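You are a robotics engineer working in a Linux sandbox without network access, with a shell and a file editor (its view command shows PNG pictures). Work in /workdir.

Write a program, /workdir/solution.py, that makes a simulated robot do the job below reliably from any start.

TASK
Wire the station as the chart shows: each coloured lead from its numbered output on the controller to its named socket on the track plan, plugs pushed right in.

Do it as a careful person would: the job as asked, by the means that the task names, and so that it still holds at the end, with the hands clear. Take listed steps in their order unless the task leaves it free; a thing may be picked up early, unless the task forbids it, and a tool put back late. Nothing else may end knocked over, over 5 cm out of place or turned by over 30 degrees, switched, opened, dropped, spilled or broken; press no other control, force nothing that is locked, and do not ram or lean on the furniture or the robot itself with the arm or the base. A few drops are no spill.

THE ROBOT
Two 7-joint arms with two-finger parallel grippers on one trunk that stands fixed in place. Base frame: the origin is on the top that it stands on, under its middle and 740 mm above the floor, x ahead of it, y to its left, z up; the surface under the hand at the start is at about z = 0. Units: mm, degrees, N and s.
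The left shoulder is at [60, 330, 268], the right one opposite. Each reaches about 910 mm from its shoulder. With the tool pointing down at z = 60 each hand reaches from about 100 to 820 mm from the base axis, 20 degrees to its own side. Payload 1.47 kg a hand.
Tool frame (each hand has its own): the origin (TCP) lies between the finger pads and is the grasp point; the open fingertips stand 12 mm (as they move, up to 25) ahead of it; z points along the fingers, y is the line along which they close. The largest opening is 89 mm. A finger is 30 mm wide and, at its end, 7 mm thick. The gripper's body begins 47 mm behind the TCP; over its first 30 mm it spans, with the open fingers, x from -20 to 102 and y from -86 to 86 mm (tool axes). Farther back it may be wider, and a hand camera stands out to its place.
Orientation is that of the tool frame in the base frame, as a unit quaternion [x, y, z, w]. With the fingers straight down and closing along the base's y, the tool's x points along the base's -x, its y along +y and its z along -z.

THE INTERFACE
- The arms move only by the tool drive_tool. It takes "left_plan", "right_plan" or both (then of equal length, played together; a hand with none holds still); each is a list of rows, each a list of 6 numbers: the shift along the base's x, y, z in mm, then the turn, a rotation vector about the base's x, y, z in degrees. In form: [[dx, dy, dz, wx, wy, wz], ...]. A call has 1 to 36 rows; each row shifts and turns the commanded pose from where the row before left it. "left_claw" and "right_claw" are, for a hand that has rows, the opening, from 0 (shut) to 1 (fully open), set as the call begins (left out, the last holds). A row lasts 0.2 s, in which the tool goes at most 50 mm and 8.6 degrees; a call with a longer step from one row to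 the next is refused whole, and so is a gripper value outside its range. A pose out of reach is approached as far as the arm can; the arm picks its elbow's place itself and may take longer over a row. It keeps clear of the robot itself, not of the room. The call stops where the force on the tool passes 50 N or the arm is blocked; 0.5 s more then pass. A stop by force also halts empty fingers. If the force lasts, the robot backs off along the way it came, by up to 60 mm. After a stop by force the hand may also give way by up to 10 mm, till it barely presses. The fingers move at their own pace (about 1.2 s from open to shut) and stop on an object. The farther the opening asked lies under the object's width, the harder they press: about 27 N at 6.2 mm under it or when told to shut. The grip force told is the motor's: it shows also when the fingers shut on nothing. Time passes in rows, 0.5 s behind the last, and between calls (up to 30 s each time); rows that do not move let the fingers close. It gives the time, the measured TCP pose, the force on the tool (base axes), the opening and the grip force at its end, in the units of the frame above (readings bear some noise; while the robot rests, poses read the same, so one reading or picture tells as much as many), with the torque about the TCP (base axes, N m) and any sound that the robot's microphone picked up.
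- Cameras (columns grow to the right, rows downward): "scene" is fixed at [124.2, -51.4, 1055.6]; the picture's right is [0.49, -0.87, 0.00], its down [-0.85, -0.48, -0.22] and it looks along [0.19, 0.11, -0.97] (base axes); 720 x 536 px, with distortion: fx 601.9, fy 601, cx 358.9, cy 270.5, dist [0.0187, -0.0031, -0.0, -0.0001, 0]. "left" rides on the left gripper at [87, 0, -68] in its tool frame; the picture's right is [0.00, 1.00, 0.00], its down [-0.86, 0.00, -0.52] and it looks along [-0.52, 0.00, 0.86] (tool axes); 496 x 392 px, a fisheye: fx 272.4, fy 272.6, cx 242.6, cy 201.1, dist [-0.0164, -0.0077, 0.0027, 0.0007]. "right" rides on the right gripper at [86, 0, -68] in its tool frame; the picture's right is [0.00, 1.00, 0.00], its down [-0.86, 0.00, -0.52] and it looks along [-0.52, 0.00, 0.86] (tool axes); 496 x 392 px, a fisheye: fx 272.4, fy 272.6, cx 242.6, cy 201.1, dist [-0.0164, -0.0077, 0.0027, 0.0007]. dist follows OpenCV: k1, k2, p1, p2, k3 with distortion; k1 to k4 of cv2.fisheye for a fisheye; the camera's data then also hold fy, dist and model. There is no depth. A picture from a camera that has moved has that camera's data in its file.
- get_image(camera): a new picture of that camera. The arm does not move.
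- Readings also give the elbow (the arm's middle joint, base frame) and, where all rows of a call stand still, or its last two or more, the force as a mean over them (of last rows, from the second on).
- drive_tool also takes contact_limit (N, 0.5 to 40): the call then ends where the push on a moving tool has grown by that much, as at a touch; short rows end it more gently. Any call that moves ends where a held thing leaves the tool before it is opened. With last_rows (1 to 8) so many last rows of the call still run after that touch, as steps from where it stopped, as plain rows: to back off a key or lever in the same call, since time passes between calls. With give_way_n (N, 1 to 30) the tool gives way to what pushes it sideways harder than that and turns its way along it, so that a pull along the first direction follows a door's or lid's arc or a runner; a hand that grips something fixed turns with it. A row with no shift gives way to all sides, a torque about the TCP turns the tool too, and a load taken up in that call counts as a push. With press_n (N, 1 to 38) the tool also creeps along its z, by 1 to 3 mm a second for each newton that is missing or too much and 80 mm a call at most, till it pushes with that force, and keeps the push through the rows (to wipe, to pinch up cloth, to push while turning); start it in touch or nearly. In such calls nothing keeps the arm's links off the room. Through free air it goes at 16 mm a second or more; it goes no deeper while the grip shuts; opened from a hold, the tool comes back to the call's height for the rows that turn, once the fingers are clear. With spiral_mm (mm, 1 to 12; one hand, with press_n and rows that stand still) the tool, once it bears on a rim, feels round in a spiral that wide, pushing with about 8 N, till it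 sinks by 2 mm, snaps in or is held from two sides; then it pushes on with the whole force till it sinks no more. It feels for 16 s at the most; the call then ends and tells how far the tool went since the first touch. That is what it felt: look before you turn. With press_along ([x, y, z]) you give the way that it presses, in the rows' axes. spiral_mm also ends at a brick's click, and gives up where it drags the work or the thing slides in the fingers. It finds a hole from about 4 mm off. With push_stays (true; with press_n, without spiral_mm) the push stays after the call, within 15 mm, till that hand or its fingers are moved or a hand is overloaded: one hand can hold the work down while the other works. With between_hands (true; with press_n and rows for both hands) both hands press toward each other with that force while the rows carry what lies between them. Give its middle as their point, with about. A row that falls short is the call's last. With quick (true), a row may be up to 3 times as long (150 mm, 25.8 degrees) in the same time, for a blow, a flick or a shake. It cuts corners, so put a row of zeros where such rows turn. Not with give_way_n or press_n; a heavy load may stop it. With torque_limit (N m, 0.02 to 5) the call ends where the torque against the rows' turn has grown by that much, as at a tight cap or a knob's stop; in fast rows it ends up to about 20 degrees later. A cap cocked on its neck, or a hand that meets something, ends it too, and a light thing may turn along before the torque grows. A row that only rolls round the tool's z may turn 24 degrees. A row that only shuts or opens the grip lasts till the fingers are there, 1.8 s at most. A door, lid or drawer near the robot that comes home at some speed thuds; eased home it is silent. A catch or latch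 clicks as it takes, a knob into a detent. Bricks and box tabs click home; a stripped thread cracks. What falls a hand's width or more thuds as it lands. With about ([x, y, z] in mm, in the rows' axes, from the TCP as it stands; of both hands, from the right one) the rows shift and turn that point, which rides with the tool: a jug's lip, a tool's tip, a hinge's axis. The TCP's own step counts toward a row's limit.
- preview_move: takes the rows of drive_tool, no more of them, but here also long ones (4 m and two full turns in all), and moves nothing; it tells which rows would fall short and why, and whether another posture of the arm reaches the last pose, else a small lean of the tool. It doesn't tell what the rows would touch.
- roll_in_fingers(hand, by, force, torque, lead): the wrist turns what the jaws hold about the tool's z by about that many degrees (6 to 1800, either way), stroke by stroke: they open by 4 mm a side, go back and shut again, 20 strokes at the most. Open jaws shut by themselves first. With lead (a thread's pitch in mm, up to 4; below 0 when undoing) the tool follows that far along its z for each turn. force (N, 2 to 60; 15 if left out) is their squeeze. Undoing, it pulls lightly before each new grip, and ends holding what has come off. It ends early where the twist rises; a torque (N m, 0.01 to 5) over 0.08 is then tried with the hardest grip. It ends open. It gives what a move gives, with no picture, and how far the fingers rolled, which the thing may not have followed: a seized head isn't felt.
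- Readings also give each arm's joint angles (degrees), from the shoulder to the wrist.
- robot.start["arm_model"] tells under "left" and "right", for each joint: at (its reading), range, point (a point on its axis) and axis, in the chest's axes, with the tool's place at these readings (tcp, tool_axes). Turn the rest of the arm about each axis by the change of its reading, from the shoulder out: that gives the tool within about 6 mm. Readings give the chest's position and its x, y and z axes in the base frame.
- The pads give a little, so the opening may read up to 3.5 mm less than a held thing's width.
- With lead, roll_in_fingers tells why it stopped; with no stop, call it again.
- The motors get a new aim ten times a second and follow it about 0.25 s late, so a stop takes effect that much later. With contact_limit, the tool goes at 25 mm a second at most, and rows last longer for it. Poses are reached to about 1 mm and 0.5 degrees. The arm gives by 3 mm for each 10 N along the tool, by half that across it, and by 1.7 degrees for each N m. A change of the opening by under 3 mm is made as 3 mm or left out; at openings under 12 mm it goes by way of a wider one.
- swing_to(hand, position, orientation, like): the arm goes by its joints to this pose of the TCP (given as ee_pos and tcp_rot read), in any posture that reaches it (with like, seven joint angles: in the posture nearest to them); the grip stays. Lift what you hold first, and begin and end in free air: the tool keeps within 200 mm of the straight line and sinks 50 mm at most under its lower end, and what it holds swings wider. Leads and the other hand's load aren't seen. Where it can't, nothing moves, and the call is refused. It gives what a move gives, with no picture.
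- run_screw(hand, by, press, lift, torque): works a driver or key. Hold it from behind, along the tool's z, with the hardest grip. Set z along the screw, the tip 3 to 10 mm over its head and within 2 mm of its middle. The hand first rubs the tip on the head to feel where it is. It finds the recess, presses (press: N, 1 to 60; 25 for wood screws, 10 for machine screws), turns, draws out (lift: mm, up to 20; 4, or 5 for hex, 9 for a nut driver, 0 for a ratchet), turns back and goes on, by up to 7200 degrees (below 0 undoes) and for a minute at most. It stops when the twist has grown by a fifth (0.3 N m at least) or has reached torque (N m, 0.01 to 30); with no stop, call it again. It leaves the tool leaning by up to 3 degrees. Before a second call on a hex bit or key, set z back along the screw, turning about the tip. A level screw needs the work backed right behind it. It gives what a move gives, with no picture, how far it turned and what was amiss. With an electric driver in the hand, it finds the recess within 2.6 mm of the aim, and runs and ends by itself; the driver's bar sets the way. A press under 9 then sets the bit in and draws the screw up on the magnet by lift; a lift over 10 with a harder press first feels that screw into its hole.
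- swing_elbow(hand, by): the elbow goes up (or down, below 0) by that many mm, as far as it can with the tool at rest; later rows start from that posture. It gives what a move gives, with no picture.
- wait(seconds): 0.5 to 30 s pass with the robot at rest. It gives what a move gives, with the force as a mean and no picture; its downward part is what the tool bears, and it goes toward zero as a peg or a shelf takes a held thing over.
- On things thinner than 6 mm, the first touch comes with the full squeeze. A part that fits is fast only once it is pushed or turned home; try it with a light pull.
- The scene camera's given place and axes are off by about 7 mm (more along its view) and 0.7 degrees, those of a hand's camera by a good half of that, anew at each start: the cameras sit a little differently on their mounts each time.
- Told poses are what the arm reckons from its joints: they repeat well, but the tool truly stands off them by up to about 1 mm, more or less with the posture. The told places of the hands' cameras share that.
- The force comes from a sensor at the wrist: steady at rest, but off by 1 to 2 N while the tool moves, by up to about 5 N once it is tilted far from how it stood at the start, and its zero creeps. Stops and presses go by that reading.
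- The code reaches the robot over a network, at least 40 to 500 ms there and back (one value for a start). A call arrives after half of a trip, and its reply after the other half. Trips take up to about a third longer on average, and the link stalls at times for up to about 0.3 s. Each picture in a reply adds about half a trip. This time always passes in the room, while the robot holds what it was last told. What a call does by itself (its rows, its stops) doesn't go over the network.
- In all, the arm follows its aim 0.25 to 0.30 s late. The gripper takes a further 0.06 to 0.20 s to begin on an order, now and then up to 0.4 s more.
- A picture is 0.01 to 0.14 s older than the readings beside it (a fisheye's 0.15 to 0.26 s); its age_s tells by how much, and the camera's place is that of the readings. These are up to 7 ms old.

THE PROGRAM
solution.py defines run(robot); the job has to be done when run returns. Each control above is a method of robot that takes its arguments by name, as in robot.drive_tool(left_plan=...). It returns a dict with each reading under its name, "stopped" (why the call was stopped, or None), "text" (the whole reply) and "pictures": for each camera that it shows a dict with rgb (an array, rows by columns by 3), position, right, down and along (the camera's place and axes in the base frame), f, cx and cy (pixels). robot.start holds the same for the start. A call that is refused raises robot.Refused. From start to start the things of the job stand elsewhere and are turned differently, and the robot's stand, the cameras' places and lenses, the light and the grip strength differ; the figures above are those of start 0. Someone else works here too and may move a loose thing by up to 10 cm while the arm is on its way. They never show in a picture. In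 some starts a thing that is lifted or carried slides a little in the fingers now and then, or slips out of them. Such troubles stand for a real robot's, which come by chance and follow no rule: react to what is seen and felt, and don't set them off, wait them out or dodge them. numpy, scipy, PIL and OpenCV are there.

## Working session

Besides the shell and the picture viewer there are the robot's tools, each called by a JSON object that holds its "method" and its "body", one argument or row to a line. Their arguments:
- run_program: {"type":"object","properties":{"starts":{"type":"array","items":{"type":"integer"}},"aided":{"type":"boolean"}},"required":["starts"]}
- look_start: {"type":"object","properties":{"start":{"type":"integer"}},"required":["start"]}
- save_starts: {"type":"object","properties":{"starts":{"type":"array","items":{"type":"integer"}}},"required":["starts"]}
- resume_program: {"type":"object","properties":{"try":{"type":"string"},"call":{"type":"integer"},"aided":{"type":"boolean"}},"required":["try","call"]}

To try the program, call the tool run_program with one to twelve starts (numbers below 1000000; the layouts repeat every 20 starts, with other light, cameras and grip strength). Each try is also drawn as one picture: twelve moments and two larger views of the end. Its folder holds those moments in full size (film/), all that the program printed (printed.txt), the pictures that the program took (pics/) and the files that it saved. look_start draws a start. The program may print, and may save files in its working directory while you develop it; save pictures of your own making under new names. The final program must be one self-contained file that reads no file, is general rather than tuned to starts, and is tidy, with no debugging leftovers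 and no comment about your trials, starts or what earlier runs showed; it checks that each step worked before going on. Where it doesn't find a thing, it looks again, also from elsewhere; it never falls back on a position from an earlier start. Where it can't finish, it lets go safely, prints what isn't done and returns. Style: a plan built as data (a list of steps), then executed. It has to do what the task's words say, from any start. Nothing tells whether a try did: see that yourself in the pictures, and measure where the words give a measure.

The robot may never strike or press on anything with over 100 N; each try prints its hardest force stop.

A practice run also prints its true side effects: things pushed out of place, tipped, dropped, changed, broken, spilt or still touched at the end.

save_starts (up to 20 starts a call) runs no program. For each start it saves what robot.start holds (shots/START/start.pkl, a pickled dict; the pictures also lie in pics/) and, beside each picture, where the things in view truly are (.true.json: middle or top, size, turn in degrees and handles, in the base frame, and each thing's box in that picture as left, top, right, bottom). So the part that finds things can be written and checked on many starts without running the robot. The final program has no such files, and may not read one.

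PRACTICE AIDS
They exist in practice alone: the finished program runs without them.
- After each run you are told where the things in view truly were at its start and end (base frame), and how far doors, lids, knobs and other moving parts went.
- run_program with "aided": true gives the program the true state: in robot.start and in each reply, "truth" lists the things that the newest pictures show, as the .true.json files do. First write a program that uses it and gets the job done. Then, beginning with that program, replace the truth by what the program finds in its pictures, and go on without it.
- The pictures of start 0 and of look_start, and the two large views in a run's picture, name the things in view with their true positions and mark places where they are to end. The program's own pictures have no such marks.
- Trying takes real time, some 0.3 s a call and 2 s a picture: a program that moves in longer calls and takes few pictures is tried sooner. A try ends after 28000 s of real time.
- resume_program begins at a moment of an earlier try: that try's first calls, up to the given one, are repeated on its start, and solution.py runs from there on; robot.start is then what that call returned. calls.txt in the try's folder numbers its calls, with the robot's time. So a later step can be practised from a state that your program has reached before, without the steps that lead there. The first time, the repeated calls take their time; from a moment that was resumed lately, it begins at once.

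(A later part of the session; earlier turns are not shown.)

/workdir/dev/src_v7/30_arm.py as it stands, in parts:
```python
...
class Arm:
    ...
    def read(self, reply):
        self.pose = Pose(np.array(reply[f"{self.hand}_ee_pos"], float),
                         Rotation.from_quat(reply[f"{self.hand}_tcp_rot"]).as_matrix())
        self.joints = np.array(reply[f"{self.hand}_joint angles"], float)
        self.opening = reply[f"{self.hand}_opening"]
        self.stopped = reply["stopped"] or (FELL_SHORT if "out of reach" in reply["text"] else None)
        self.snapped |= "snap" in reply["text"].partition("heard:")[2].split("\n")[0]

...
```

{"method": "run_program", "body": {
  "starts": [140,142,143,146,147,150,151,153,154,158,159,163]
}}

```text
start 140: the program ran to its end; ended at 1247 s after 627 calls; force stops 0; side effects: none; picture: runs/035_start140/film.png
truly, at the start (base frame, mm): red lead middle [347.0, -247.0, 14.0]; red plug middle [237.0, -226.0, 18.0], turned 88.0 degrees; red plug middle [236.0, -259.0, 18.0], turned 88.0 degrees; blue lead middle [366.0, 230.0, 14.0]; blue plug middle [257.0, 250.0, 18.0], turned 88.0 degrees; blue plug middle [255.0, 217.0, 18.0], turned 88.0 degrees; yellow lead middle [341.0, -388.0, 14.0]; yellow plug middle [232.0, -366.0, 18.0], turned 88.0 degrees; yellow plug middle [231.0, -399.0, 18.0], turned 88.0 degrees; green lead middle [363.0, 162.0, 14.0]; green plug middle [254.0, 183.0, 18.0], turned 88.0 degrees; green plug middle [253.0, 150.0, 18.0], turned 88.0 degrees; white lead middle [369.0, 296.0, 14.0]; white plug middle [259.0, 317.0, 18.0], turned 88.0 degrees; white plug middle [258.0, 284.0, 18.0], turned 88.0 degrees; purple lead middle [344.0, -318.0, 14.0]
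truly, at the end (base frame, mm): red lead middle [300.0, -77.0, 81.0]; red plug middle [364.0, -43.0, 51.0], turned 62.0 degrees; red plug middle [253.0, 3.0, 61.0], turned 118.0 degrees; blue lead middle [363.0, 30.0, 70.0]; blue plug middle [404.0, -40.0, 51.0], turned 13.0 degrees; blue plug middle [256.0, 87.0, 61.0], turned 102.0 degrees; yellow lead middle [319.0, -75.0, 102.0]; yellow plug middle [428.0, -130.0, 51.0], turned 12.0 degrees; yellow plug middle [254.0, 45.0, 61.0], turned 118.0 degrees; green lead middle [322.0, 8.0, 67.0]; green plug middle [249.0, -80.0, 61.0], turned -1.0 degrees; green plug middle [367.0, 42.0, 51.0], turned 43.0 degrees; white lead middle [347.0, -57.0, 93.0]; white plug middle [360.0, -128.0, 51.0], turned 28.0 degrees; white plug middle [251.0, -38.0, 61.0], turned 102.0 degrees; purple lead middle [340.0, -125.0, 78.0]
The station is wired.
cpu 50 t 1247 calls 613

start 142: the program ran to its end; ended at 1233 s after 649 calls; force stops 0; side effects: none; picture: runs/035_start142/film.png
truly, at the start (base frame, mm): red lead middle [358.0, -242.0, 14.0]; red plug middle [248.0, -224.0, 18.0], turned 89.0 degrees; red plug middle [248.0, -257.0, 18.0], turned 89.0 degrees; blue lead middle [363.0, 235.0, 14.0]; blue plug middle [253.0, 253.0, 18.0], turned 89.0 degrees; blue plug middle [253.0, 220.0, 18.0], turned 89.0 degrees; yellow lead middle [357.0, -382.0, 14.0]; yellow plug middle [246.0, -364.0, 18.0], turned 89.0 degrees; yellow plug middle [246.0, -397.0, 18.0], turned 89.0 degrees; green lead middle [362.0, 168.0, 14.0]; green plug middle [253.0, 186.0, 18.0], turned 89.0 degrees; green plug middle [252.0, 153.0, 18.0], turned 89.0 degrees; white lead middle [364.0, 302.0, 14.0]; white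 plug middle [254.0, 320.0, 18.0], turned 89.0 degrees; white plug middle [254.0, 287.0, 18.0], turned 89.0 degrees; purple lead middle [357.0, -312.0, 14.0]
truly, at the end (base frame, mm): red lead middle [317.0, -70.0, 67.0]; red plug middle [369.0, -37.0, 51.0], turned 78.0 degrees; red plug middle [257.0, 6.0, 62.0], turned 119.0 degrees; blue lead middle [368.0, 30.0, 72.0]; blue plug middle [409.0, -32.0, 52.0], turned -16.0 degrees; blue plug middle [258.0, 90.0, 61.0], turned 104.0 degrees; yellow lead middle [325.0, -71.0, 98.0]; yellow plug middle [436.0, -123.0, 51.0], turned 14.0 degrees; yellow plug middle [257.0, 48.0, 62.0], turned 104.0 degrees; green lead middle [323.0, 14.0, 68.0]; green plug middle [256.0, -78.0, 61.0], turned 0.0 degrees; green plug middle [370.0, 48.0, 51.0], turned 44.0 degrees; white lead middle [354.0, -52.0, 86.0]; white plug middle [368.0, -122.0, 52.0], turned 30.0 degrees; white plug middle [256.0, -36.0, 61.0], turned 104.0 degrees; purple lead middle [339.0, -110.0, 86.0]
The station is wired.
cpu 52 t 1233 calls 635

start 143: the program ran to its end; ended at 1402 s after 656 calls; force stops 0; side effects: none; picture: runs/035_start143/film.png
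truly, at the start (base frame, mm): red lead middle [309.0, -141.0, 14.0]; red plug middle [199.0, -122.0, 18.0], turned 89.0 degrees; red plug middle [198.0, -155.0, 18.0], turned 89.0 degrees; blue lead middle [317.0, 336.0, 14.0]; blue plug middle [207.0, 355.0, 18.0], turned 89.0 degrees; blue plug middle [207.0, 322.0, 18.0], turned 89.0 degrees; yellow lead middle [307.0, -281.0, 14.0]; yellow plug middle [197.0, -262.0, 18.0], turned 89.0 degrees; yellow plug middle [196.0, -295.0, 18.0], turned 89.0 degrees; green lead middle [316.0, 269.0, 14.0]; green plug middle [206.0, 288.0, 18.0], turned 89.0 degrees; green plug middle [206.0, 255.0, 18.0], turned 89.0 degrees; white lead middle [318.0, 403.0, 14.0]; white plug middle [209.0, 422.0, 18.0], turned 89.0 degrees; white plug middle [208.0, 389.0, 18.0], turned 89.0 degrees; purple lead middle [308.0, -211.0, 14.0]
truly, at the end (base frame, mm): red lead middle [260.0, 29.0, 80.0]; red plug middle [321.0, 64.0, 51.0], turned 62.0 degrees; red plug middle [209.0, 108.0, 61.0], turned 103.0 degrees; blue lead middle [320.0, 136.0, 67.0]; blue plug middle [361.0, 68.0, 51.0], turned 14.0 degrees; blue plug middle [210.0, 192.0, 61.0], turned 148.0 degrees; yellow lead middle [280.0, 32.0, 102.0]; yellow plug middle [388.0, -22.0, 51.0], turned 13.0 degrees; yellow plug middle [210.0, 150.0, 62.0], turned 118.0 degrees; green lead middle [272.0, 124.0, 73.0]; green plug middle [208.0, 24.0, 61.0], turned 134.0 degrees; green plug middle [323.0, 149.0, 51.0], turned 30.0 degrees; white lead middle [305.0, 49.0, 87.0]; white plug middle [320.0, -21.0, 51.0], turned 30.0 degrees; white plug middle [208.0, 66.0, 61.0], turned 89.0 degrees; purple lead middle [301.0, -15.0, 84.0]
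Could not plug the orange lead into LAMPS: the plug does not go in
Could not plug the orange lead into LAMPS: the fingers did not close squarely on the plug
The station is wired.
cpu 54 t 1402 calls 640

start 146: the program ran to its end; ended at 1105 s after 573 calls; force stops 0; side effects: none; picture: runs/035_start146/film.png
truly, at the start (base frame, mm): red lead middle [369.0, -146.0, 14.0]; red plug middle [259.0, -126.0, 18.0], turned 88.0 degrees; red plug middle [258.0, -159.0, 18.0], turned 88.0 degrees; blue lead middle [387.0, 330.0, 14.0]; blue plug middle [278.0, 351.0, 18.0], turned 88.0 degrees; blue plug middle [277.0, 318.0, 18.0], turned 88.0 degrees; yellow lead middle [363.0, -287.0, 14.0]; yellow plug middle [254.0, -266.0, 18.0], turned 88.0 degrees; yellow plug middle [253.0, -299.0, 18.0], turned 88.0 degrees; green lead middle [385.0, 263.0, 14.0]; green plug middle [275.0, 284.0, 18.0], turned 88.0 degrees; green plug middle [274.0, 251.0, 18.0], turned 88.0 degrees; white lead middle [390.0, 397.0, 14.0]; white plug middle [281.0, 418.0, 18.0], turned 88.0 degrees; white plug middle [279.0, 385.0, 18.0], turned 88.0 degrees; purple lead middle [366.0, -217.0, 14.0]
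truly, at the end (base frame, mm): red lead middle [333.0, 27.0, 68.0]; red plug middle [386.0, 58.0, 51.0], turned 76.0 degrees; red plug middle [274.0, 104.0, 61.0], turned 118.0 degrees; blue lead middle [386.0, 131.0, 68.0]; blue plug middle [426.0, 61.0, 51.0], turned 13.0 degrees; blue plug middle [278.0, 188.0, 61.0], turned 132.0 degrees; yellow lead middle [342.0, 25.0, 100.0]; yellow plug middle [450.0, -30.0, 52.0], turned 12.0 degrees; yellow plug middle [276.0, 146.0, 61.0], turned 102.0 degrees; green lead middle [346.0, 109.0, 70.0]; green plug middle [271.0, 21.0, 61.0], turned -2.0 degrees; green plug middle [389.0, 143.0, 52.0], turned 42.0 degrees; white lead middle [368.0, 44.0, 87.0]; white plug middle [382.0, -27.0, 51.0], turned 29.0 degrees; white plug middle [273.0, 62.0, 61.0], turned 87.0 degrees; purple lead middle [354.0, -12.0, 88.0]
The station is wired.
cpu 49 t 1105 calls 559

start 147: the program ran to its end; ended at 2224 s after 1107 calls; force stops 0; side effects: none; picture: runs/035_start147/film.png
truly, at the start (base frame, mm): red lead middle [288.0, -150.0, 14.0]; red plug middle [178.0, -134.0, 18.0], turned 90.0 degrees; red plug middle [178.0, -166.0, 18.0], turned 90.0 degrees; blue lead middle [288.0, 327.0, 14.0]; blue plug middle [178.0, 343.0, 18.0], turned 90.0 degrees; blue plug middle [178.0, 311.0, 18.0], turned 90.0 degrees; yellow lead middle [289.0, -290.0, 14.0]; yellow plug middle [178.0, -274.0, 18.0], turned 90.0 degrees; yellow plug middle [178.0, -306.0, 18.0], turned 90.0 degrees; green lead middle [288.0, 260.0, 14.0]; green plug middle [178.0, 276.0, 18.0], turned 90.0 degrees; green plug middle [178.0, 243.0, 18.0], turned 90.0 degrees; white lead middle [288.0, 394.0, 14.0]; white plug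 middle [178.0, 410.0, 18.0], turned 90.0 degrees; white plug middle [178.0, 377.0, 18.0], turned 90.0 degrees; purple lead middle [289.0, -220.0, 14.0]
truly, at the end (base frame, mm): red lead middle [249.0, 28.0, 62.0]; red plug middle [298.0, 53.0, 51.0], turned 94.0 degrees; red plug middle [185.0, 95.0, 61.0], turned 165.0 degrees; blue lead middle [294.0, 125.0, 71.0]; blue plug middle [338.0, 59.0, 51.0], turned 30.0 degrees; blue plug middle [185.0, 179.0, 61.0], turned 134.0 degrees; yellow lead middle [250.0, 22.0, 87.0]; yellow plug middle [366.0, -31.0, 51.0], turned 14.0 degrees; yellow plug middle [185.0, 137.0, 61.0], turned 105.0 degrees; green lead middle [284.0, 45.0, 73.0]; green plug middle [227.0, 1.0, 18.0], turned -13.0 degrees; green plug middle [298.0, 138.0, 53.0], turned 75.0 degrees; white lead middle [271.0, 34.0, 68.0]; white plug middle [299.0, -31.0, 51.0], turned 30.0 degrees; white plug middle [185.0, 53.0, 61.0], turned 75.0 degrees; purple lead middle [269.0, -22.0, 76.0]
Could not plug the green lead into output 5: no hand can take the plug where it lies
Could not plug the green lead into output 5: no camera can get over the plug
Could not plug the green lead into output 5: no camera can get over the plug
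Could not plug the green lead into output 5: no camera can get over the plug
Could not plug the green lead into output 5: no camera can get over the plug
Could not plug the green lead into output 5: no camera can get over the plug
Could not plug the green lead into output 5: no camera can get over the plug
Could not plug the green lead into output 5: no camera can get over the plug
Could not plug the green lead into output 5: no camera can get over the plug
Could not plug the green lead into output 5: no camera can get over the plug
Could not plug the green lead into output 5: no camera can get over the plug
Could not plug the green lead into output 5: no camera can get over the plug
Could not plug the green lead into output 5: no camera can get over the plug
Could not plug the green lead into output 5: no camera can get over the plug
Could not plug the green lead into output 5: no camera can get over the plug
Could not plug the green lead into output 5: no camera can get over the plug
Could not plug the green lead into output 5: no camera can get over the plug
Could not plug the green lead into output 5: no camera can get over the plug
Not done: push the orange plug right into output 6
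Not done: push the purple plug right into SIGNAL
Not done: plug the green lead into output 5
cpu 87 t 2224 calls 1093

start 150: the program ran to its end; ended at 1221 s after 572 calls; force stops 0; side effects: none; picture: runs/035_start150/film.png
truly, at the start (base frame, mm): red lead middle [349.0, -238.0, 14.0]; red plug middle [239.0, -221.0, 18.0], turned 90.0 degrees; red plug middle [239.0, -254.0, 18.0], turned 90.0 degrees; blue lead middle [351.0, 239.0, 14.0]; blue plug middle [241.0, 256.0, 18.0], turned 90.0 degrees; blue plug middle [241.0, 223.0, 18.0], turned 90.0 degrees; yellow lead middle [348.0, -378.0, 14.0]; yellow plug middle [238.0, -361.0, 18.0], turned 90.0 degrees; yellow plug middle [238.0, -394.0, 18.0], turned 90.0 degrees; green lead middle [351.0, 172.0, 14.0]; green plug middle [241.0, 189.0, 18.0], turned 90.0 degrees; green plug middle [241.0, 156.0, 18.0], turned 90.0 degrees; white lead middle [351.0, 306.0, 14.0]; white plug middle [241.0, 323.0, 18.0], turned 90.0 degrees; white plug middle [241.0, 290.0, 18.0], turned 90.0 degrees; purple lead middle [349.0, -308.0, 14.0]
truly, at the end (base frame, mm): red lead middle [307.0, -66.0, 67.0]; red plug middle [359.0, -33.0, 52.0], turned 78.0 degrees; red plug middle [246.0, 9.0, 62.0], turned 119.0 degrees; blue lead middle [356.0, 37.0, 68.0]; blue plug middle [399.0, -28.0, 51.0], turned -16.0 degrees; blue plug middle [246.0, 93.0, 61.0], turned 89.0 degrees; yellow lead middle [317.0, -66.0, 97.0]; yellow plug middle [426.0, -118.0, 51.0], turned 14.0 degrees; yellow plug middle [246.0, 51.0, 61.0], turned 120.0 degrees; green lead middle [315.0, 15.0, 68.0]; green plug middle [245.0, -74.0, 61.0], turned 0.0 degrees; green plug middle [359.0, 52.0, 51.0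], turned 45.0 degrees; white lead middle [344.0, -48.0, 87.0]; white plug middle [358.0, -118.0, 51.0], turned 30.0 degrees; white plug middle [246.0, -33.0, 61.0], turned 105.0 degrees; purple lead middle [329.0, -106.0, 87.0]
The station is wired.
cpu 50 t 1221 calls 558

start 151: the program ran to its end; ended at 1153 s after 569 calls; force stops 0; side effects: none; picture: runs/035_start151/film.png
truly, at the start (base frame, mm): red lead middle [351.0, -249.0, 14.0]; red plug middle [242.0, -228.0, 18.0], turned 88.0 degrees; red plug middle [240.0, -261.0, 18.0], turned 88.0 degrees; blue lead middle [371.0, 228.0, 14.0]; blue plug middle [262.0, 249.0, 18.0], turned 88.0 degrees; blue plug middle [261.0, 216.0, 18.0], turned 88.0 degrees; yellow lead middle [345.0, -389.0, 14.0]; yellow plug middle [236.0, -368.0, 18.0], turned 88.0 degrees; yellow plug middle [234.0, -401.0, 18.0], turned 88.0 degrees; green lead middle [368.0, 160.0, 14.0]; green plug middle [259.0, 182.0, 18.0], turned 88.0 degrees; green plug middle [258.0, 149.0, 18.0], turned 88.0 degrees; white lead middle [374.0, 294.0, 14.0]; white plug middle [265.0, 316.0, 18.0], turned 88.0 degrees; white plug middle [263.0, 283.0, 18.0], turned 88.0 degrees; purple lead middle [348.0, -319.0, 14.0]
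truly, at the end (base frame, mm): red lead middle [308.0, -75.0, 72.0]; red plug middle [368.0, -45.0, 51.0], turned 60.0 degrees; red plug middle [257.0, 2.0, 61.0], turned 117.0 degrees; blue lead middle [363.0, 8.0, 73.0]; blue plug middle [408.0, -42.0, 51.0], turned -17.0 degrees; blue plug middle [261.0, 86.0, 61.0], turned 102.0 degrees; yellow lead middle [324.0, -77.0, 101.0]; yellow plug middle [432.0, -132.0, 51.0], turned 12.0 degrees; yellow plug middle [259.0, 44.0, 61.0], turned 103.0 degrees; green lead middle [322.0, 15.0, 69.0]; green plug middle [254.0, -82.0, 61.0], turned 88.0 degrees; green plug middle [372.0, 40.0, 51.0], turned 43.0 degrees; white lead middle [352.0, -58.0, 88.0]; white plug middle [365.0, -129.0, 51.0], turned 28.0 degrees; white plug middle [256.0, -40.0, 61.0], turned 102.0 degrees; purple lead middle [347.0, -127.0, 79.0]
The station is wired.
cpu 50 t 1153 calls 555

start 153: the program ran to its end; ended at 1096 s after 568 calls; force stops 0; side effects: none; picture: runs/035_start153/film.png
truly, at the start (base frame, mm): red lead middle [322.0, -197.0, 14.0]; red plug middle [212.0, -182.0, 18.0], turned 91.0 degrees; red plug middle [212.0, -215.0, 18.0], turned 91.0 degrees; blue lead middle [316.0, 280.0, 14.0]; blue plug middle [206.0, 295.0, 18.0], turned 91.0 degrees; blue plug middle [206.0, 262.0, 18.0], turned 91.0 degrees; yellow lead middle [324.0, -338.0, 14.0]; yellow plug middle [214.0, -322.0, 18.0], turned 91.0 degrees; yellow plug middle [214.0, -355.0, 18.0], turned 91.0 degrees; green lead middle [317.0, 212.0, 14.0]; green plug middle [207.0, 228.0, 18.0], turned 91.0 degrees; green plug middle [207.0, 195.0, 18.0], turned 91.0 degrees; white lead middle [315.0, 346.0, 14.0]; white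 plug middle [205.0, 362.0, 18.0], turned 91.0 degrees; white plug middle [205.0, 329.0, 18.0], turned 91.0 degrees; purple lead middle [323.0, -268.0, 14.0]
truly, at the end (base frame, mm): red lead middle [276.0, -21.0, 64.0]; red plug middle [328.0, 8.0, 51.0], turned 81.0 degrees; red plug middle [215.0, 48.0, 61.0], turned 136.0 degrees; blue lead middle [325.0, 84.0, 71.0]; blue plug middle [368.0, 13.0, 51.0], turned 31.0 degrees; blue plug middle [214.0, 132.0, 61.0], turned 105.0 degrees; yellow lead middle [285.0, -29.0, 100.0]; yellow plug middle [397.0, -76.0, 51.0], turned 15.0 degrees; yellow plug middle [214.0, 90.0, 61.0], turned 90.0 degrees; green lead middle [284.0, 57.0, 70.0]; green plug middle [216.0, -36.0, 61.0], turned 16.0 degrees; green plug middle [327.0, 92.0, 51.0], turned 45.0 degrees; white lead middle [317.0, -7.0, 88.0]; white plug middle [329.0, -77.0, 51.0], turned 31.0 degrees; white plug middle [215.0, 6.0, 61.0], turned 120.0 degrees; purple lead middle [300.0, -66.0, 89.0]
The station is wired.
cpu 49 t 1096 calls 554

start 154: the program ran to its end; ended at 1151 s after 600 calls; force stops 0; side effects: none; picture: runs/035_start154/film.png
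truly, at the start (base frame, mm): red lead middle [288.0, -250.0, 14.0]; red plug middle [178.0, -233.0, 18.0], turned 90.0 degrees; red plug middle [178.0, -266.0, 18.0], turned 90.0 degrees; blue lead middle [288.0, 227.0, 14.0]; blue plug middle [178.0, 244.0, 18.0], turned 90.0 degrees; blue plug middle [178.0, 211.0, 18.0], turned 90.0 degrees; yellow lead middle [289.0, -390.0, 14.0]; yellow plug middle [178.0, -373.0, 18.0], turned 90.0 degrees; yellow plug middle [178.0, -406.0, 18.0], turned 90.0 degrees; green lead middle [288.0, 160.0, 14.0]; green plug middle [178.0, 177.0, 18.0], turned 90.0 degrees; green plug middle [178.0, 144.0, 18.0], turned 90.0 degrees; white lead middle [288.0, 294.0, 14.0]; white plug middle [178.0, 311.0, 18.0], turned 90.0 degrees; white plug middle [178.0, 278.0, 18.0], turned 90.0 degrees; purple lead middle [289.0, -320.0, 14.0]
truly, at the end (base frame, mm): red lead middle [250.0, -80.0, 70.0]; red plug middle [297.0, -45.0, 51.0], turned 63.0 degrees; red plug middle [184.0, -3.0, 61.0], turned 119.0 degrees; blue lead middle [293.0, 23.0, 69.0]; blue plug middle [337.0, -40.0, 51.0], turned -15.0 degrees; blue plug middle [184.0, 81.0, 61.0], turned 74.0 degrees; yellow lead middle [252.0, -83.0, 102.0]; yellow plug middle [365.0, -130.0, 51.0], turned 14.0 degrees; yellow plug middle [184.0, 39.0, 61.0], turned 75.0 degrees; green lead middle [253.0, -7.0, 63.0]; green plug middle [184.0, -87.0, 61.0], turned -74.0 degrees; green plug middle [297.0, 40.0, 51.0], turned 45.0 degrees; white lead middle [279.0, -58.0, 88.0]; white plug middle [297.0, -130.0, 51.0], turned 30.0 degrees; white plug middle [184.0, -45.0, 61.0], turned 104.0 degrees; purple lead middle [301.0, -171.0, 81.0]
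Could not plug the green lead into output 5: the fingers met something over the plug
The station is wired.
cpu 52 t 1151 calls 586

start 158: the program ran to its end; ended at 1141 s after 575 calls; force stops 0; side effects: none; picture: runs/035_start158/film.png
truly, at the start (base frame, mm): red lead middle [340.0, -244.0, 14.0]; red plug middle [232.0, -217.0, 18.0], turned 85.0 degrees; red plug middle [229.0, -250.0, 18.0], turned 85.0 degrees; blue lead middle [383.0, 232.0, 14.0]; blue plug middle [275.0, 258.0, 18.0], turned 85.0 degrees; blue plug middle [272.0, 225.0, 18.0], turned 85.0 degrees; yellow lead middle [327.0, -383.0, 14.0]; yellow plug middle [219.0, -357.0, 18.0], turned 85.0 degrees; yellow plug middle [216.0, -389.0, 18.0], turned 85.0 degrees; green lead middle [377.0, 165.0, 14.0]; green plug middle [269.0, 191.0, 18.0], turned 85.0 degrees; green plug middle [266.0, 158.0, 18.0], turned 85.0 degrees; white lead middle [389.0, 298.0, 14.0]; white plug middle [281.0, 325.0, 18.0], turned 85.0 degrees; white plug middle [278.0, 292.0, 18.0], turned 85.0 degrees; purple lead middle [334.0, -314.0, 14.0]
truly, at the end (base frame, mm): red lead middle [301.0, -72.0, 86.0]; red plug middle [367.0, -40.0, 51.0], turned 59.0 degrees; red plug middle [258.0, 12.0, 61.0], turned 100.0 degrees; blue lead middle [372.0, 29.0, 67.0]; blue plug middle [407.0, -39.0, 51.0], turned -20.0 degrees; blue plug middle [266.0, 95.0, 61.0], turned 99.0 degrees; yellow lead middle [320.0, -71.0, 102.0]; yellow plug middle [427.0, -131.0, 51.0], turned 9.0 degrees; yellow plug middle [262.0, 54.0, 61.0], turned 100.0 degrees; green lead middle [326.0, 15.0, 67.0]; green plug middle [251.0, -72.0, 61.0], turned 11.0 degrees; green plug middle [375.0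, 44.0, 51.0], turned 41.0 degrees; white lead middle [350.0, -54.0, 89.0]; white plug middle [359.0, -125.0, 51.0], turned 25.0 degrees; white plug middle [255.0, -30.0, 61.0], turned 100.0 degrees; purple lead middle [339.0, -119.0, 78.0]
The station is wired.
cpu 51 t 1141 calls 561

start 159: the program ran to its end; ended at 1101 s after 576 calls; force stops 0; side effects: none; picture: runs/035_start159/film.png
truly, at the start (base frame, mm): red lead middle [316.0, -201.0, 14.0]; red plug middle [207.0, -182.0, 18.0], turned 88.0 degrees; red plug middle [206.0, -215.0, 18.0], turned 88.0 degrees; blue lead middle [329.0, 276.0, 14.0]; blue plug middle [220.0, 295.0, 18.0], turned 88.0 degrees; blue plug middle [219.0, 262.0, 18.0], turned 88.0 degrees; yellow lead middle [313.0, -342.0, 14.0]; yellow plug middle [203.0, -322.0, 18.0], turned 88.0 degrees; yellow plug middle [202.0, -355.0, 18.0], turned 88.0 degrees; green lead middle [328.0, 208.0, 14.0]; green plug middle [218.0, 228.0, 18.0], turned 88.0 degrees; green plug middle [217.0, 195.0, 18.0], turned 88.0 degrees; white lead middle [331.0, 342.0, 14.0]; white plug middle [222.0, 362.0, 18.0], turned 88.0 degrees; white plug middle [221.0, 329.0, 18.0], turned 88.0 degrees; purple lead middle [315.0, -272.0, 14.0]
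truly, at the end (base frame, mm): red lead middle [264.0, -32.0, 78.0]; red plug middle [331.0, 3.0, 51.0], turned 62.0 degrees; red plug middle [219.0, 48.0, 61.0], turned 73.0 degrees; blue lead middle [330.0, 73.0, 68.0]; blue plug middle [371.0, 7.0, 51.0], turned -16.0 degrees; blue plug middle [221.0, 132.0, 61.0], turned 102.0 degrees; yellow lead middle [284.0, -32.0, 103.0]; yellow plug middle [396.0, -83.0, 51.0], turned 13.0 degrees; yellow plug middle [220.0, 90.0, 61.0], turned 88.0 degrees; green lead middle [286.0, 55.0, 66.0]; green plug middle [217.0, -35.0, 61.0], turned 14.0 degrees; green plug middle [333.0, 88.0, 51.0], turned 44.0 degrees; white lead middle [316.0, -23.0, 93.0]; white plug middle [328.0, -82.0, 51.0], turned 28.0 degrees; white plug middle [218.0, 6.0, 61.0], turned 118.0 degrees; purple lead middle [311.0, -78.0, 78.0]
The station is wired.
cpu 49 t 1101 calls 562

start 163: the program ran to its end; ended at 1156 s after 592 calls; force stops 0; side effects: none; picture: runs/035_start163/film.png
truly, at the start (base frame, mm): red lead middle [309.0, -141.0, 14.0]; red plug middle [199.0, -122.0, 18.0], turned 89.0 degrees; red plug middle [198.0, -155.0, 18.0], turned 89.0 degrees; blue lead middle [317.0, 336.0, 14.0]; blue plug middle [208.0, 355.0, 18.0], turned 89.0 degrees; blue plug middle [207.0, 322.0, 18.0], turned 89.0 degrees; yellow lead middle [306.0, -281.0, 14.0]; yellow plug middle [196.0, -262.0, 18.0], turned 89.0 degrees; yellow plug middle [196.0, -295.0, 18.0], turned 89.0 degrees; green lead middle [316.0, 269.0, 14.0]; green plug middle [206.0, 288.0, 18.0], turned 89.0 degrees; green plug middle [206.0, 255.0, 18.0], turned 89.0 degrees; white lead middle [319.0, 403.0, 14.0]; white plug middle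 [209.0, 422.0, 18.0], turned 89.0 degrees; white plug middle [208.0, 389.0, 18.0], turned 89.0 degrees; purple lead middle [308.0, -211.0, 14.0]
truly, at the end (base frame, mm): red lead middle [269.0, 37.0, 62.0]; red plug middle [321.0, 64.0, 51.0], turned 93.0 degrees; red plug middle [209.0, 108.0, 61.0], turned 148.0 degrees; blue lead middle [315.0, 135.0, 70.0]; blue plug middle [361.0, 68.0, 51.0], turned 14.0 degrees; blue plug middle [210.0, 192.0, 61.0], turned 148.0 degrees; yellow lead middle [277.0, 31.0, 98.0]; yellow plug middle [388.0, -22.0, 51.0], turned 13.0 degrees; yellow plug middle [210.0, 150.0, 61.0], turned 119.0 degrees; green lead middle [272.0, 122.0, 74.0]; green plug middle [208.0, 24.0, 61.0], turned 134.0 degrees; green plug middle [323.0, 149.0, 51.0], turned 29.0 degrees; white lead middle [303.0, 51.0, 86.0]; white plug middle [319.0, -21.0, 51.0], turned 30.0 degrees; white plug middle [208.0, 66.0, 61.0], turned 89.0 degrees; purple lead middle [290.0, -7.0, 86.0]
Could not plug the white lead into EAST: the fingers met something over the plug
The station is wired.
cpu 50 t 1156 calls 578
```

```bash
cd /workdir; grep -v "^   \." runs/035_start147/trace.txt | grep -v "^  hop (0, 0)\|push 3.5\|push 9\|  fits\|^  let go at 2[45]" | cut -c1-300 | awk '/^== green/{p=1} p' | head -170
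```

```text
== green WEST
  plug? green 2 [ -6.1 221.8  18.5] yaw 0.5 pitch -1.8  1.00 0.87
  plug? green 2 [ -6.2 188.8  18.5] yaw -0.1 pitch -2.7  1.00 0.88
r 0.40 s35 k0 | r 0.45 s42 k0 | r 1.09 s30 k0 | l 1.32 s35 k0
  close look [-0.1 -0.8  0. ] 0.2 0.83
  down to [ 0.3 -0.1  0.6] touched 1.7
  carry yaw -15 cost 0.13 best -15
  socket [-0.2 -0.3  0. ]
    push 16 short -0.1 [-1.   0.6] SNAP
    push 25 short 0.1 [-0.8  0.7] SNAP
== green output 5
  plug? green 2 [  1.2 222.8  18.2] yaw 334.9 pitch -0.8  0.96 0.88
l 0.29 s35 k0 | l 0.34 s30 k0 | r 0.46 s35 k0 | r 0.47 s30 k0
  close look [ 0.9 -0.4  0. ] 0.0 0.84
  down to [-0.4  0.3 -1.2] touched -0.2
  carry yaw 45 cost 0.25 best 45
  socket [0.2 0.5 0. ]
    push 16 short 2.7 [-0.4  0.2] SNAP
    push 25 short 0.6 [-0.7 -0.2] SNAP
== blue output 1
  plug? blue 2 [ -6.3 288.8  18. ] yaw 0.4 pitch -1.2  1.00 0.87
  plug? blue 2 [ -6.5 255.9  18.2] yaw 0.0 pitch -2.9  1.00 0.87
l 1.32 s35 k0 | l 1.54 s42 k0 | l 1.80 s30 k0 | r 1.95 s30 k-10
  close look [1.  0.4 0. ] 0.2 0.82
  down to [-0.   0.2 -1.2] touched -0.2
  carry yaw 45 cost 1.23 best 45
  socket [-0.2  0.5  0. ]
    push 16 short 0.9 [-0.5  0.3] SNAP
    push 25 short 0.8 [-0.9  0.1] SNAP
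== blue LOOP
  plug? blue 2 [-15.5 282.1  18. ] yaw 317.5 pitch -0.4  1.00 0.87
  plug? blue 2 [-15.6 282.2  18.7] yaw 317.3 pitch -2.1  0.99 0.86
l 0.53 s25 k0 | l 0.59 s30 k0 | l 0.81 s35 k0 | l 0.99 s20 k0
  close look [ 0.9 -0.7  0. ] 0.1 0.84
  down to [ 0.3  0.6 -1.3] touched -0.1
  carry yaw -60 cost 0.41 best -60
  socket [-0.9 -0.6  0. ]
    push 16 short 1.5 [-0.6  0.6] SNAP
    push 25 short 1.4 [-0.6  0.6] SNAP
== purple output 7
  plug? purple 2 [  -5.7 -258.9   18.6] yaw -0.1 pitch -2.4  1.00 0.86
  plug? purple 2 [  -5.7 -291.8   18.5] yaw -0.2 pitch -1.8  1.00 0.86
l 0.23 s35 k0 | l 0.84 s30 k0 | l 1.00 s42 k0 | r 1.12 s35 k0
  close look [0.6 0.2 0. ] 0.1 0.84
  down to [ 0.   0.3 -1.4] touched -0.3
  carry yaw 15 cost 0.01 best 15
  socket [-0.2  0.1  0. ]
    push 16 short 2.5 [-0.1  0.1] SNAP
    push 25 short 0.7 [-1.1 -0.7] SNAP
== purple SIGNAL
  plug? purple 2 [ -14.1 -283.8   18.5] yaw 47.9 pitch -0.2  0.99 0.85
  plug? purple 2 [ -14.5 -283.8   19.5] yaw 48.2 pitch -2.0  0.99 0.85
l 0.13 s42 k0 | l 0.13 s35 k0 | l 0.13 s30 k0 | l 0.20 s25 k0
  close look [0.6 0.5 0. ] 0.2 0.86
  down to [-0.1 -0.3 -1.2] touched -0.2
  carry yaw 45 cost 0.00 best 45
  socket [-0.7  0.4  0. ]
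    push 16 short 0.4 [-0.2 -0. ] SNAP
    push 25 short 0.4 [-0.4 -0.2] SNAP
== white output 4
  plug? white 2 [ -6.8 356.   18.9] yaw 0.2 pitch -1.4  1.00 0.83
  plug? white 2 [ -6.9 322.7  18.5] yaw 0.6 pitch -2.2  0.95 0.81
l 0.87 s30 k0 | l 1.11 s25 k0 | l 1.29 s35 k0 | l 1.92 s42 k0
  close look [ 0.5 -0.   0. ] -1.4 0.84
  down to [-0.7  0.5 -1.2] touched -0.1
  carry yaw -15 cost 0.82 best -15
  socket [-0.3  0.2  0. ]
    push 16 short 2.0 [-0.2 -0. ] SNAP
    push 25 short 0.4 [-0.4 -0.1] SNAP
== white EAST
  plug? white 2 [  3.9 254.8  19.6] yaw 282.7 pitch -16.0  0.98 0.79
  plug? white 2 [  3.3 256.8  17.9] yaw 284.3 pitch -0.5  1.00 0.83
l 1.28 s35 k20 | r 1.39 s35 k20 | l 1.41 s30 k20 | r 1.41 s42 k10
  close look [-0.2 -0.7  0. ] -0.2 0.80
  down to [ 0.3 -0.8 -1.1] touched -0.1
  carry yaw -60 cost 0.54 best -60
  socket [-0.8 -0.4  0. ]
    push 16 short 3.2 [0.6 0.3] SNAP
    push 25 short 2.8 [0.8 0.5] SNAP
  let go at 196 opening 23 NOT SHUT
== yellow YARD
  plug? yellow 2 [  -5.4 -328.8   18.6] yaw 0.0 pitch -2.3  1.00 0.85
  plug? yellow 2 [  -5.3 -361.7   18.5] yaw -0.3 pitch -1.8  1.00 0.86
r 0.99 s25 k0 | r 1.01 s42 k0 | r 1.05 s30 k0 | l 1.23 s30 k0
  close look [ 0.3 -0.2  0. ] -0.5 0.87
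  down to [-0.2  0.2 -0.5] touched 0.6
  carry yaw -75 cost 0.39 best -75
  socket [-1.3 -0.2  0. ]
    push 16 short 2.4 [0.1 0.1] SNAP
    push 25 short 0.6 [0.3 0.1] SNAP
== yellow output 2
  plug? yellow 2 [  23.4 -312.9   20.5] yaw 46.4 pitch -7.2  1.00 0.79
  plug? yellow 2 [  23.  -313.    19.2] yaw 45.8 pitch -1.9  0.99 0.83
r 0.45 s30 k0 | r 0.64 s35 k0 | r 0.73 s25 k0 | l 0.99 s30 k0
  close look [ 1.8 -1.2  0. ] 0.3 0.85
  down to [-0.5 -0.6 -0.6] touched 0.5
  carry yaw 15 cost 0.16 best 15
  socket [ 0.5 -0.9  0. ]
    push 16 short 0.4 [-1.   0.2] SNAP
    push 25 short 0.4 [-1.   0.2] SNAP
== orange LAMPS
  plug? orange 2 [ -6.4 419.5  18.4] yaw -0.0 pitch -5.2  0.99 0.83
  plug? orange 2 [ -6.2 386.3  17.1] yaw -0.1 pitch -2.8  0.98 0.78
l 0.58 s20 k0 | l 0.79 s25 k0 | l 1.01 s30 k0 | l 1.19 s35 k0
  close look [ 1.6 -0.3  0. ] 0.5 0.87
  down to [ 0.3 -0.2  2.2] touched 3.0
  carry yaw -45 cost 0.54 best -45
  socket [-1.4 -0.   0. ]
    push 16 short 2.8 [-0.4  0.2] SNAP
    push 25 short 1.8 [0.1 0.4] SNAP
== orange output 6
  plug? orange 2 [ 88.9 302.4  17.5] yaw 311.8 pitch -17.9  0.76 0.59
  plug? orange 2 [ 87.  304.6  17.1] yaw 312.6 pitch -3.1  0.99 0.77
l 1.14 s30 k-10 | r 1.20 s30 k-10 | l 1.49 s25 k-10 | l 1.56 s42 k0
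  close look [-0.1 -1.   0. ] 0.5 0.88
  down to [ 0.4  0.3 -1.1] touched -0.1
  carry yaw 15 cost 0.57 best 15
  socket [-0.1 -0.2  0. ]
    push 16 short 3.0 [-0.2  0.4] SNAP
    push 25 short 1.2 [-0.4 -0.3] SNAP
  seated? {'MAIN': -2.0, 'output 3': -0.5, 'LAMPS': 0.0, 'output 6': 0.5, 'YARD': -0.5, 'output 2': -0.5, 'WEST': -1.0, 'output 5': 1.0, 'output 1': -1.0, 'LOOP': 1.0, 'output 7': -1.0, 'SIGNAL': 1.0, 'output 4': 0.5, 'EAST': 0.5}
== press white EAST
r 0.47 s20 k0 | r 0.78 s25 k0 | l 0.94 s20 k0 | r 1.04 s30 k0
  comb -1
    push 3 short -3.5 [35.5  1. ] SNAP
    push 25 short 0.8 [-0.7 -0.1] 
  let go at 202 opening 23 NOT SHUT
  seated? {'MAIN': -2.0, 'output 3': 0.0, 'LAMPS': 0.0, 'output 6': 0.0, 'YARD': 0.5, 'output 2': -0.5, 'WEST': 1.0, 'output 5': inf, 'output 1': -2.0, 'LOOP': 1.0, 'output 7': -1.5, 'SIGNAL': 1.5, 'output 4': 0.5, 'EAST': 1.0}
== press green output 5
r 2.60 s30 k120 | l 2.68 s30 k120 | r 2.70 s25 k120 | r 2.78 s20 k120
UNSEATED there is no plug between the fingers
== green output 5
  plug? green 1 [ 42.6 -51.6  18. ] yaw 78.3 pitch 0.0  0.82 0.79
  plug? green 2 [ 43.1 -48.9  20.1] yaw 77.3 pitch -2.7  0.64 0.50
  plug? green 2 [ 43.3 -52.5  17.5] yaw 79.0 pitch 10.3  0.94 0.81
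  plug? green 2 [ 43.6 -49.9  20.7] yaw 77.4 pitch -2.8  0.63 0.50
  plug? green 1 [101.4 -18.3  44. ] yaw 281.2 pitch 75.0  0.46 0.44
  plug? green 2 [ 44.3 -37.3   7.3] yaw 279.7 pitch 69.1  0.88 0.61
  plug? green 2 [ 43.3 -50.8  20.4] yaw 76.4 pitch -0.7  0.77 0.55
  plug? green 1 [111.4 -81.2  44. ] yaw 110.3 pitch 75.0  0.46 0.46
  plug? green 2 [ -21.4 -536.6   22.6] yaw 16.2 pitch -25.5  0.62 0.61
  plug? green 2 [  24.9 -667.3   22.9] yaw 134.6 pitch 18.9  0.71 0.46
  plug? green 2 [  21.  -664.9   18. ] yaw 312.8 pitch -10.8  0.63 0.49
  plug? green 1 [  63.7 -629.2    6. ] yaw 267.1 pitch 0.0  0.58 0.70



TROUBLE no hand can take the plug where it lies
== green output 5
  plug? green 1 [  20.7 -656.2   64. ] yaw 143.0 pitch 0.0  0.68 0.68
TROUBLE no camera can get over the plug
== green output 5
  plug? green 1 [  14.3 -663.3  104. ] yaw 136.1 pitch 0.0  0.68 0.66
TROUBLE no camera can get over the plug
== green output 5
  plug? green 1 [  15.7 -663.8  106. ] yaw 137.4 pitch 0.0  0.67 0.64
TROUBLE no camera can get over the plug
== green output 5
  plug? green 1 [  17.1 -653.4   70. ] yaw 331.3 pitch 0.0  0.68 0.69
TROUBLE no camera can get over the plug
== green output 5
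  plug? green 1 [  20.6 -656.3   64. ] yaw 144.0 pitch 0.0  0.70 0.68
TROUBLE no camera can get over the plug
  seated? {'MAIN': -2.0, 'output 3': 0.0, 'LAMPS': -0.5, 'output 6': 1.5, 'YARD': 0.0, 'output 2': -0.5, 'WEST': -2.0, 'output 1': -1.5, 'LOOP': 1.0, 'output 7': -1.5, 'SIGNAL': 1.5, 'output 4': 1.0, 'EAST': 0.5}
== green output 5
  plug? green 1 [  13.5 -647.4   88. ] yaw 340.1 pitch 50.0  0.67 0.72
TROUBLE no camera can get over the plug
== green output 5
  plug? green 1 [  16.2 -649.9   86. ] yaw 336.9 pitch 0.0  0.68 0.71
TROUBLE no camera can get over the plug
```

```bash
cd /workdir/dev; for d in ../runs/035*; do echo $d $(grep -c "NOT SHUT" $d/trace.txt) $(grep -c "^== press" $d/trace.txt) $(grep -c SWING $d/trace.txt); grep "seated?" $d/trace.txt | tail -1 | python3 -c "
import sys
h=eval(sys.stdin.read()[9:].replace('inf','99')); print('   ',{k:v for k,v in h.items() if v>=1.5})"; done
```

```text
../runs/035_start140 0 1 0
    {'SIGNAL': 1.5}
../runs/035_start142 0 1 0
    {'output 6': 1.5}
../runs/035_start143 0 0 0
    {}
../runs/035_start146 0 0 0
    {}
../runs/035_start147 2 2 0
    {'output 6': 2.0, 'WEST': 1.5, 'LOOP': 1.5, 'SIGNAL': 2.0}
../runs/035_start150 0 0 0
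    {}
../runs/035_start151 0 0 0
    {}
../runs/035_start153 0 0 0
    {}
../runs/035_start154 0 0 0
    {}
../runs/035_start158 0 0 0
    {}
../runs/035_start159 0 0 0
    {'output 4': 1.5}
../runs/035_start163 0 0 0
    {}
```

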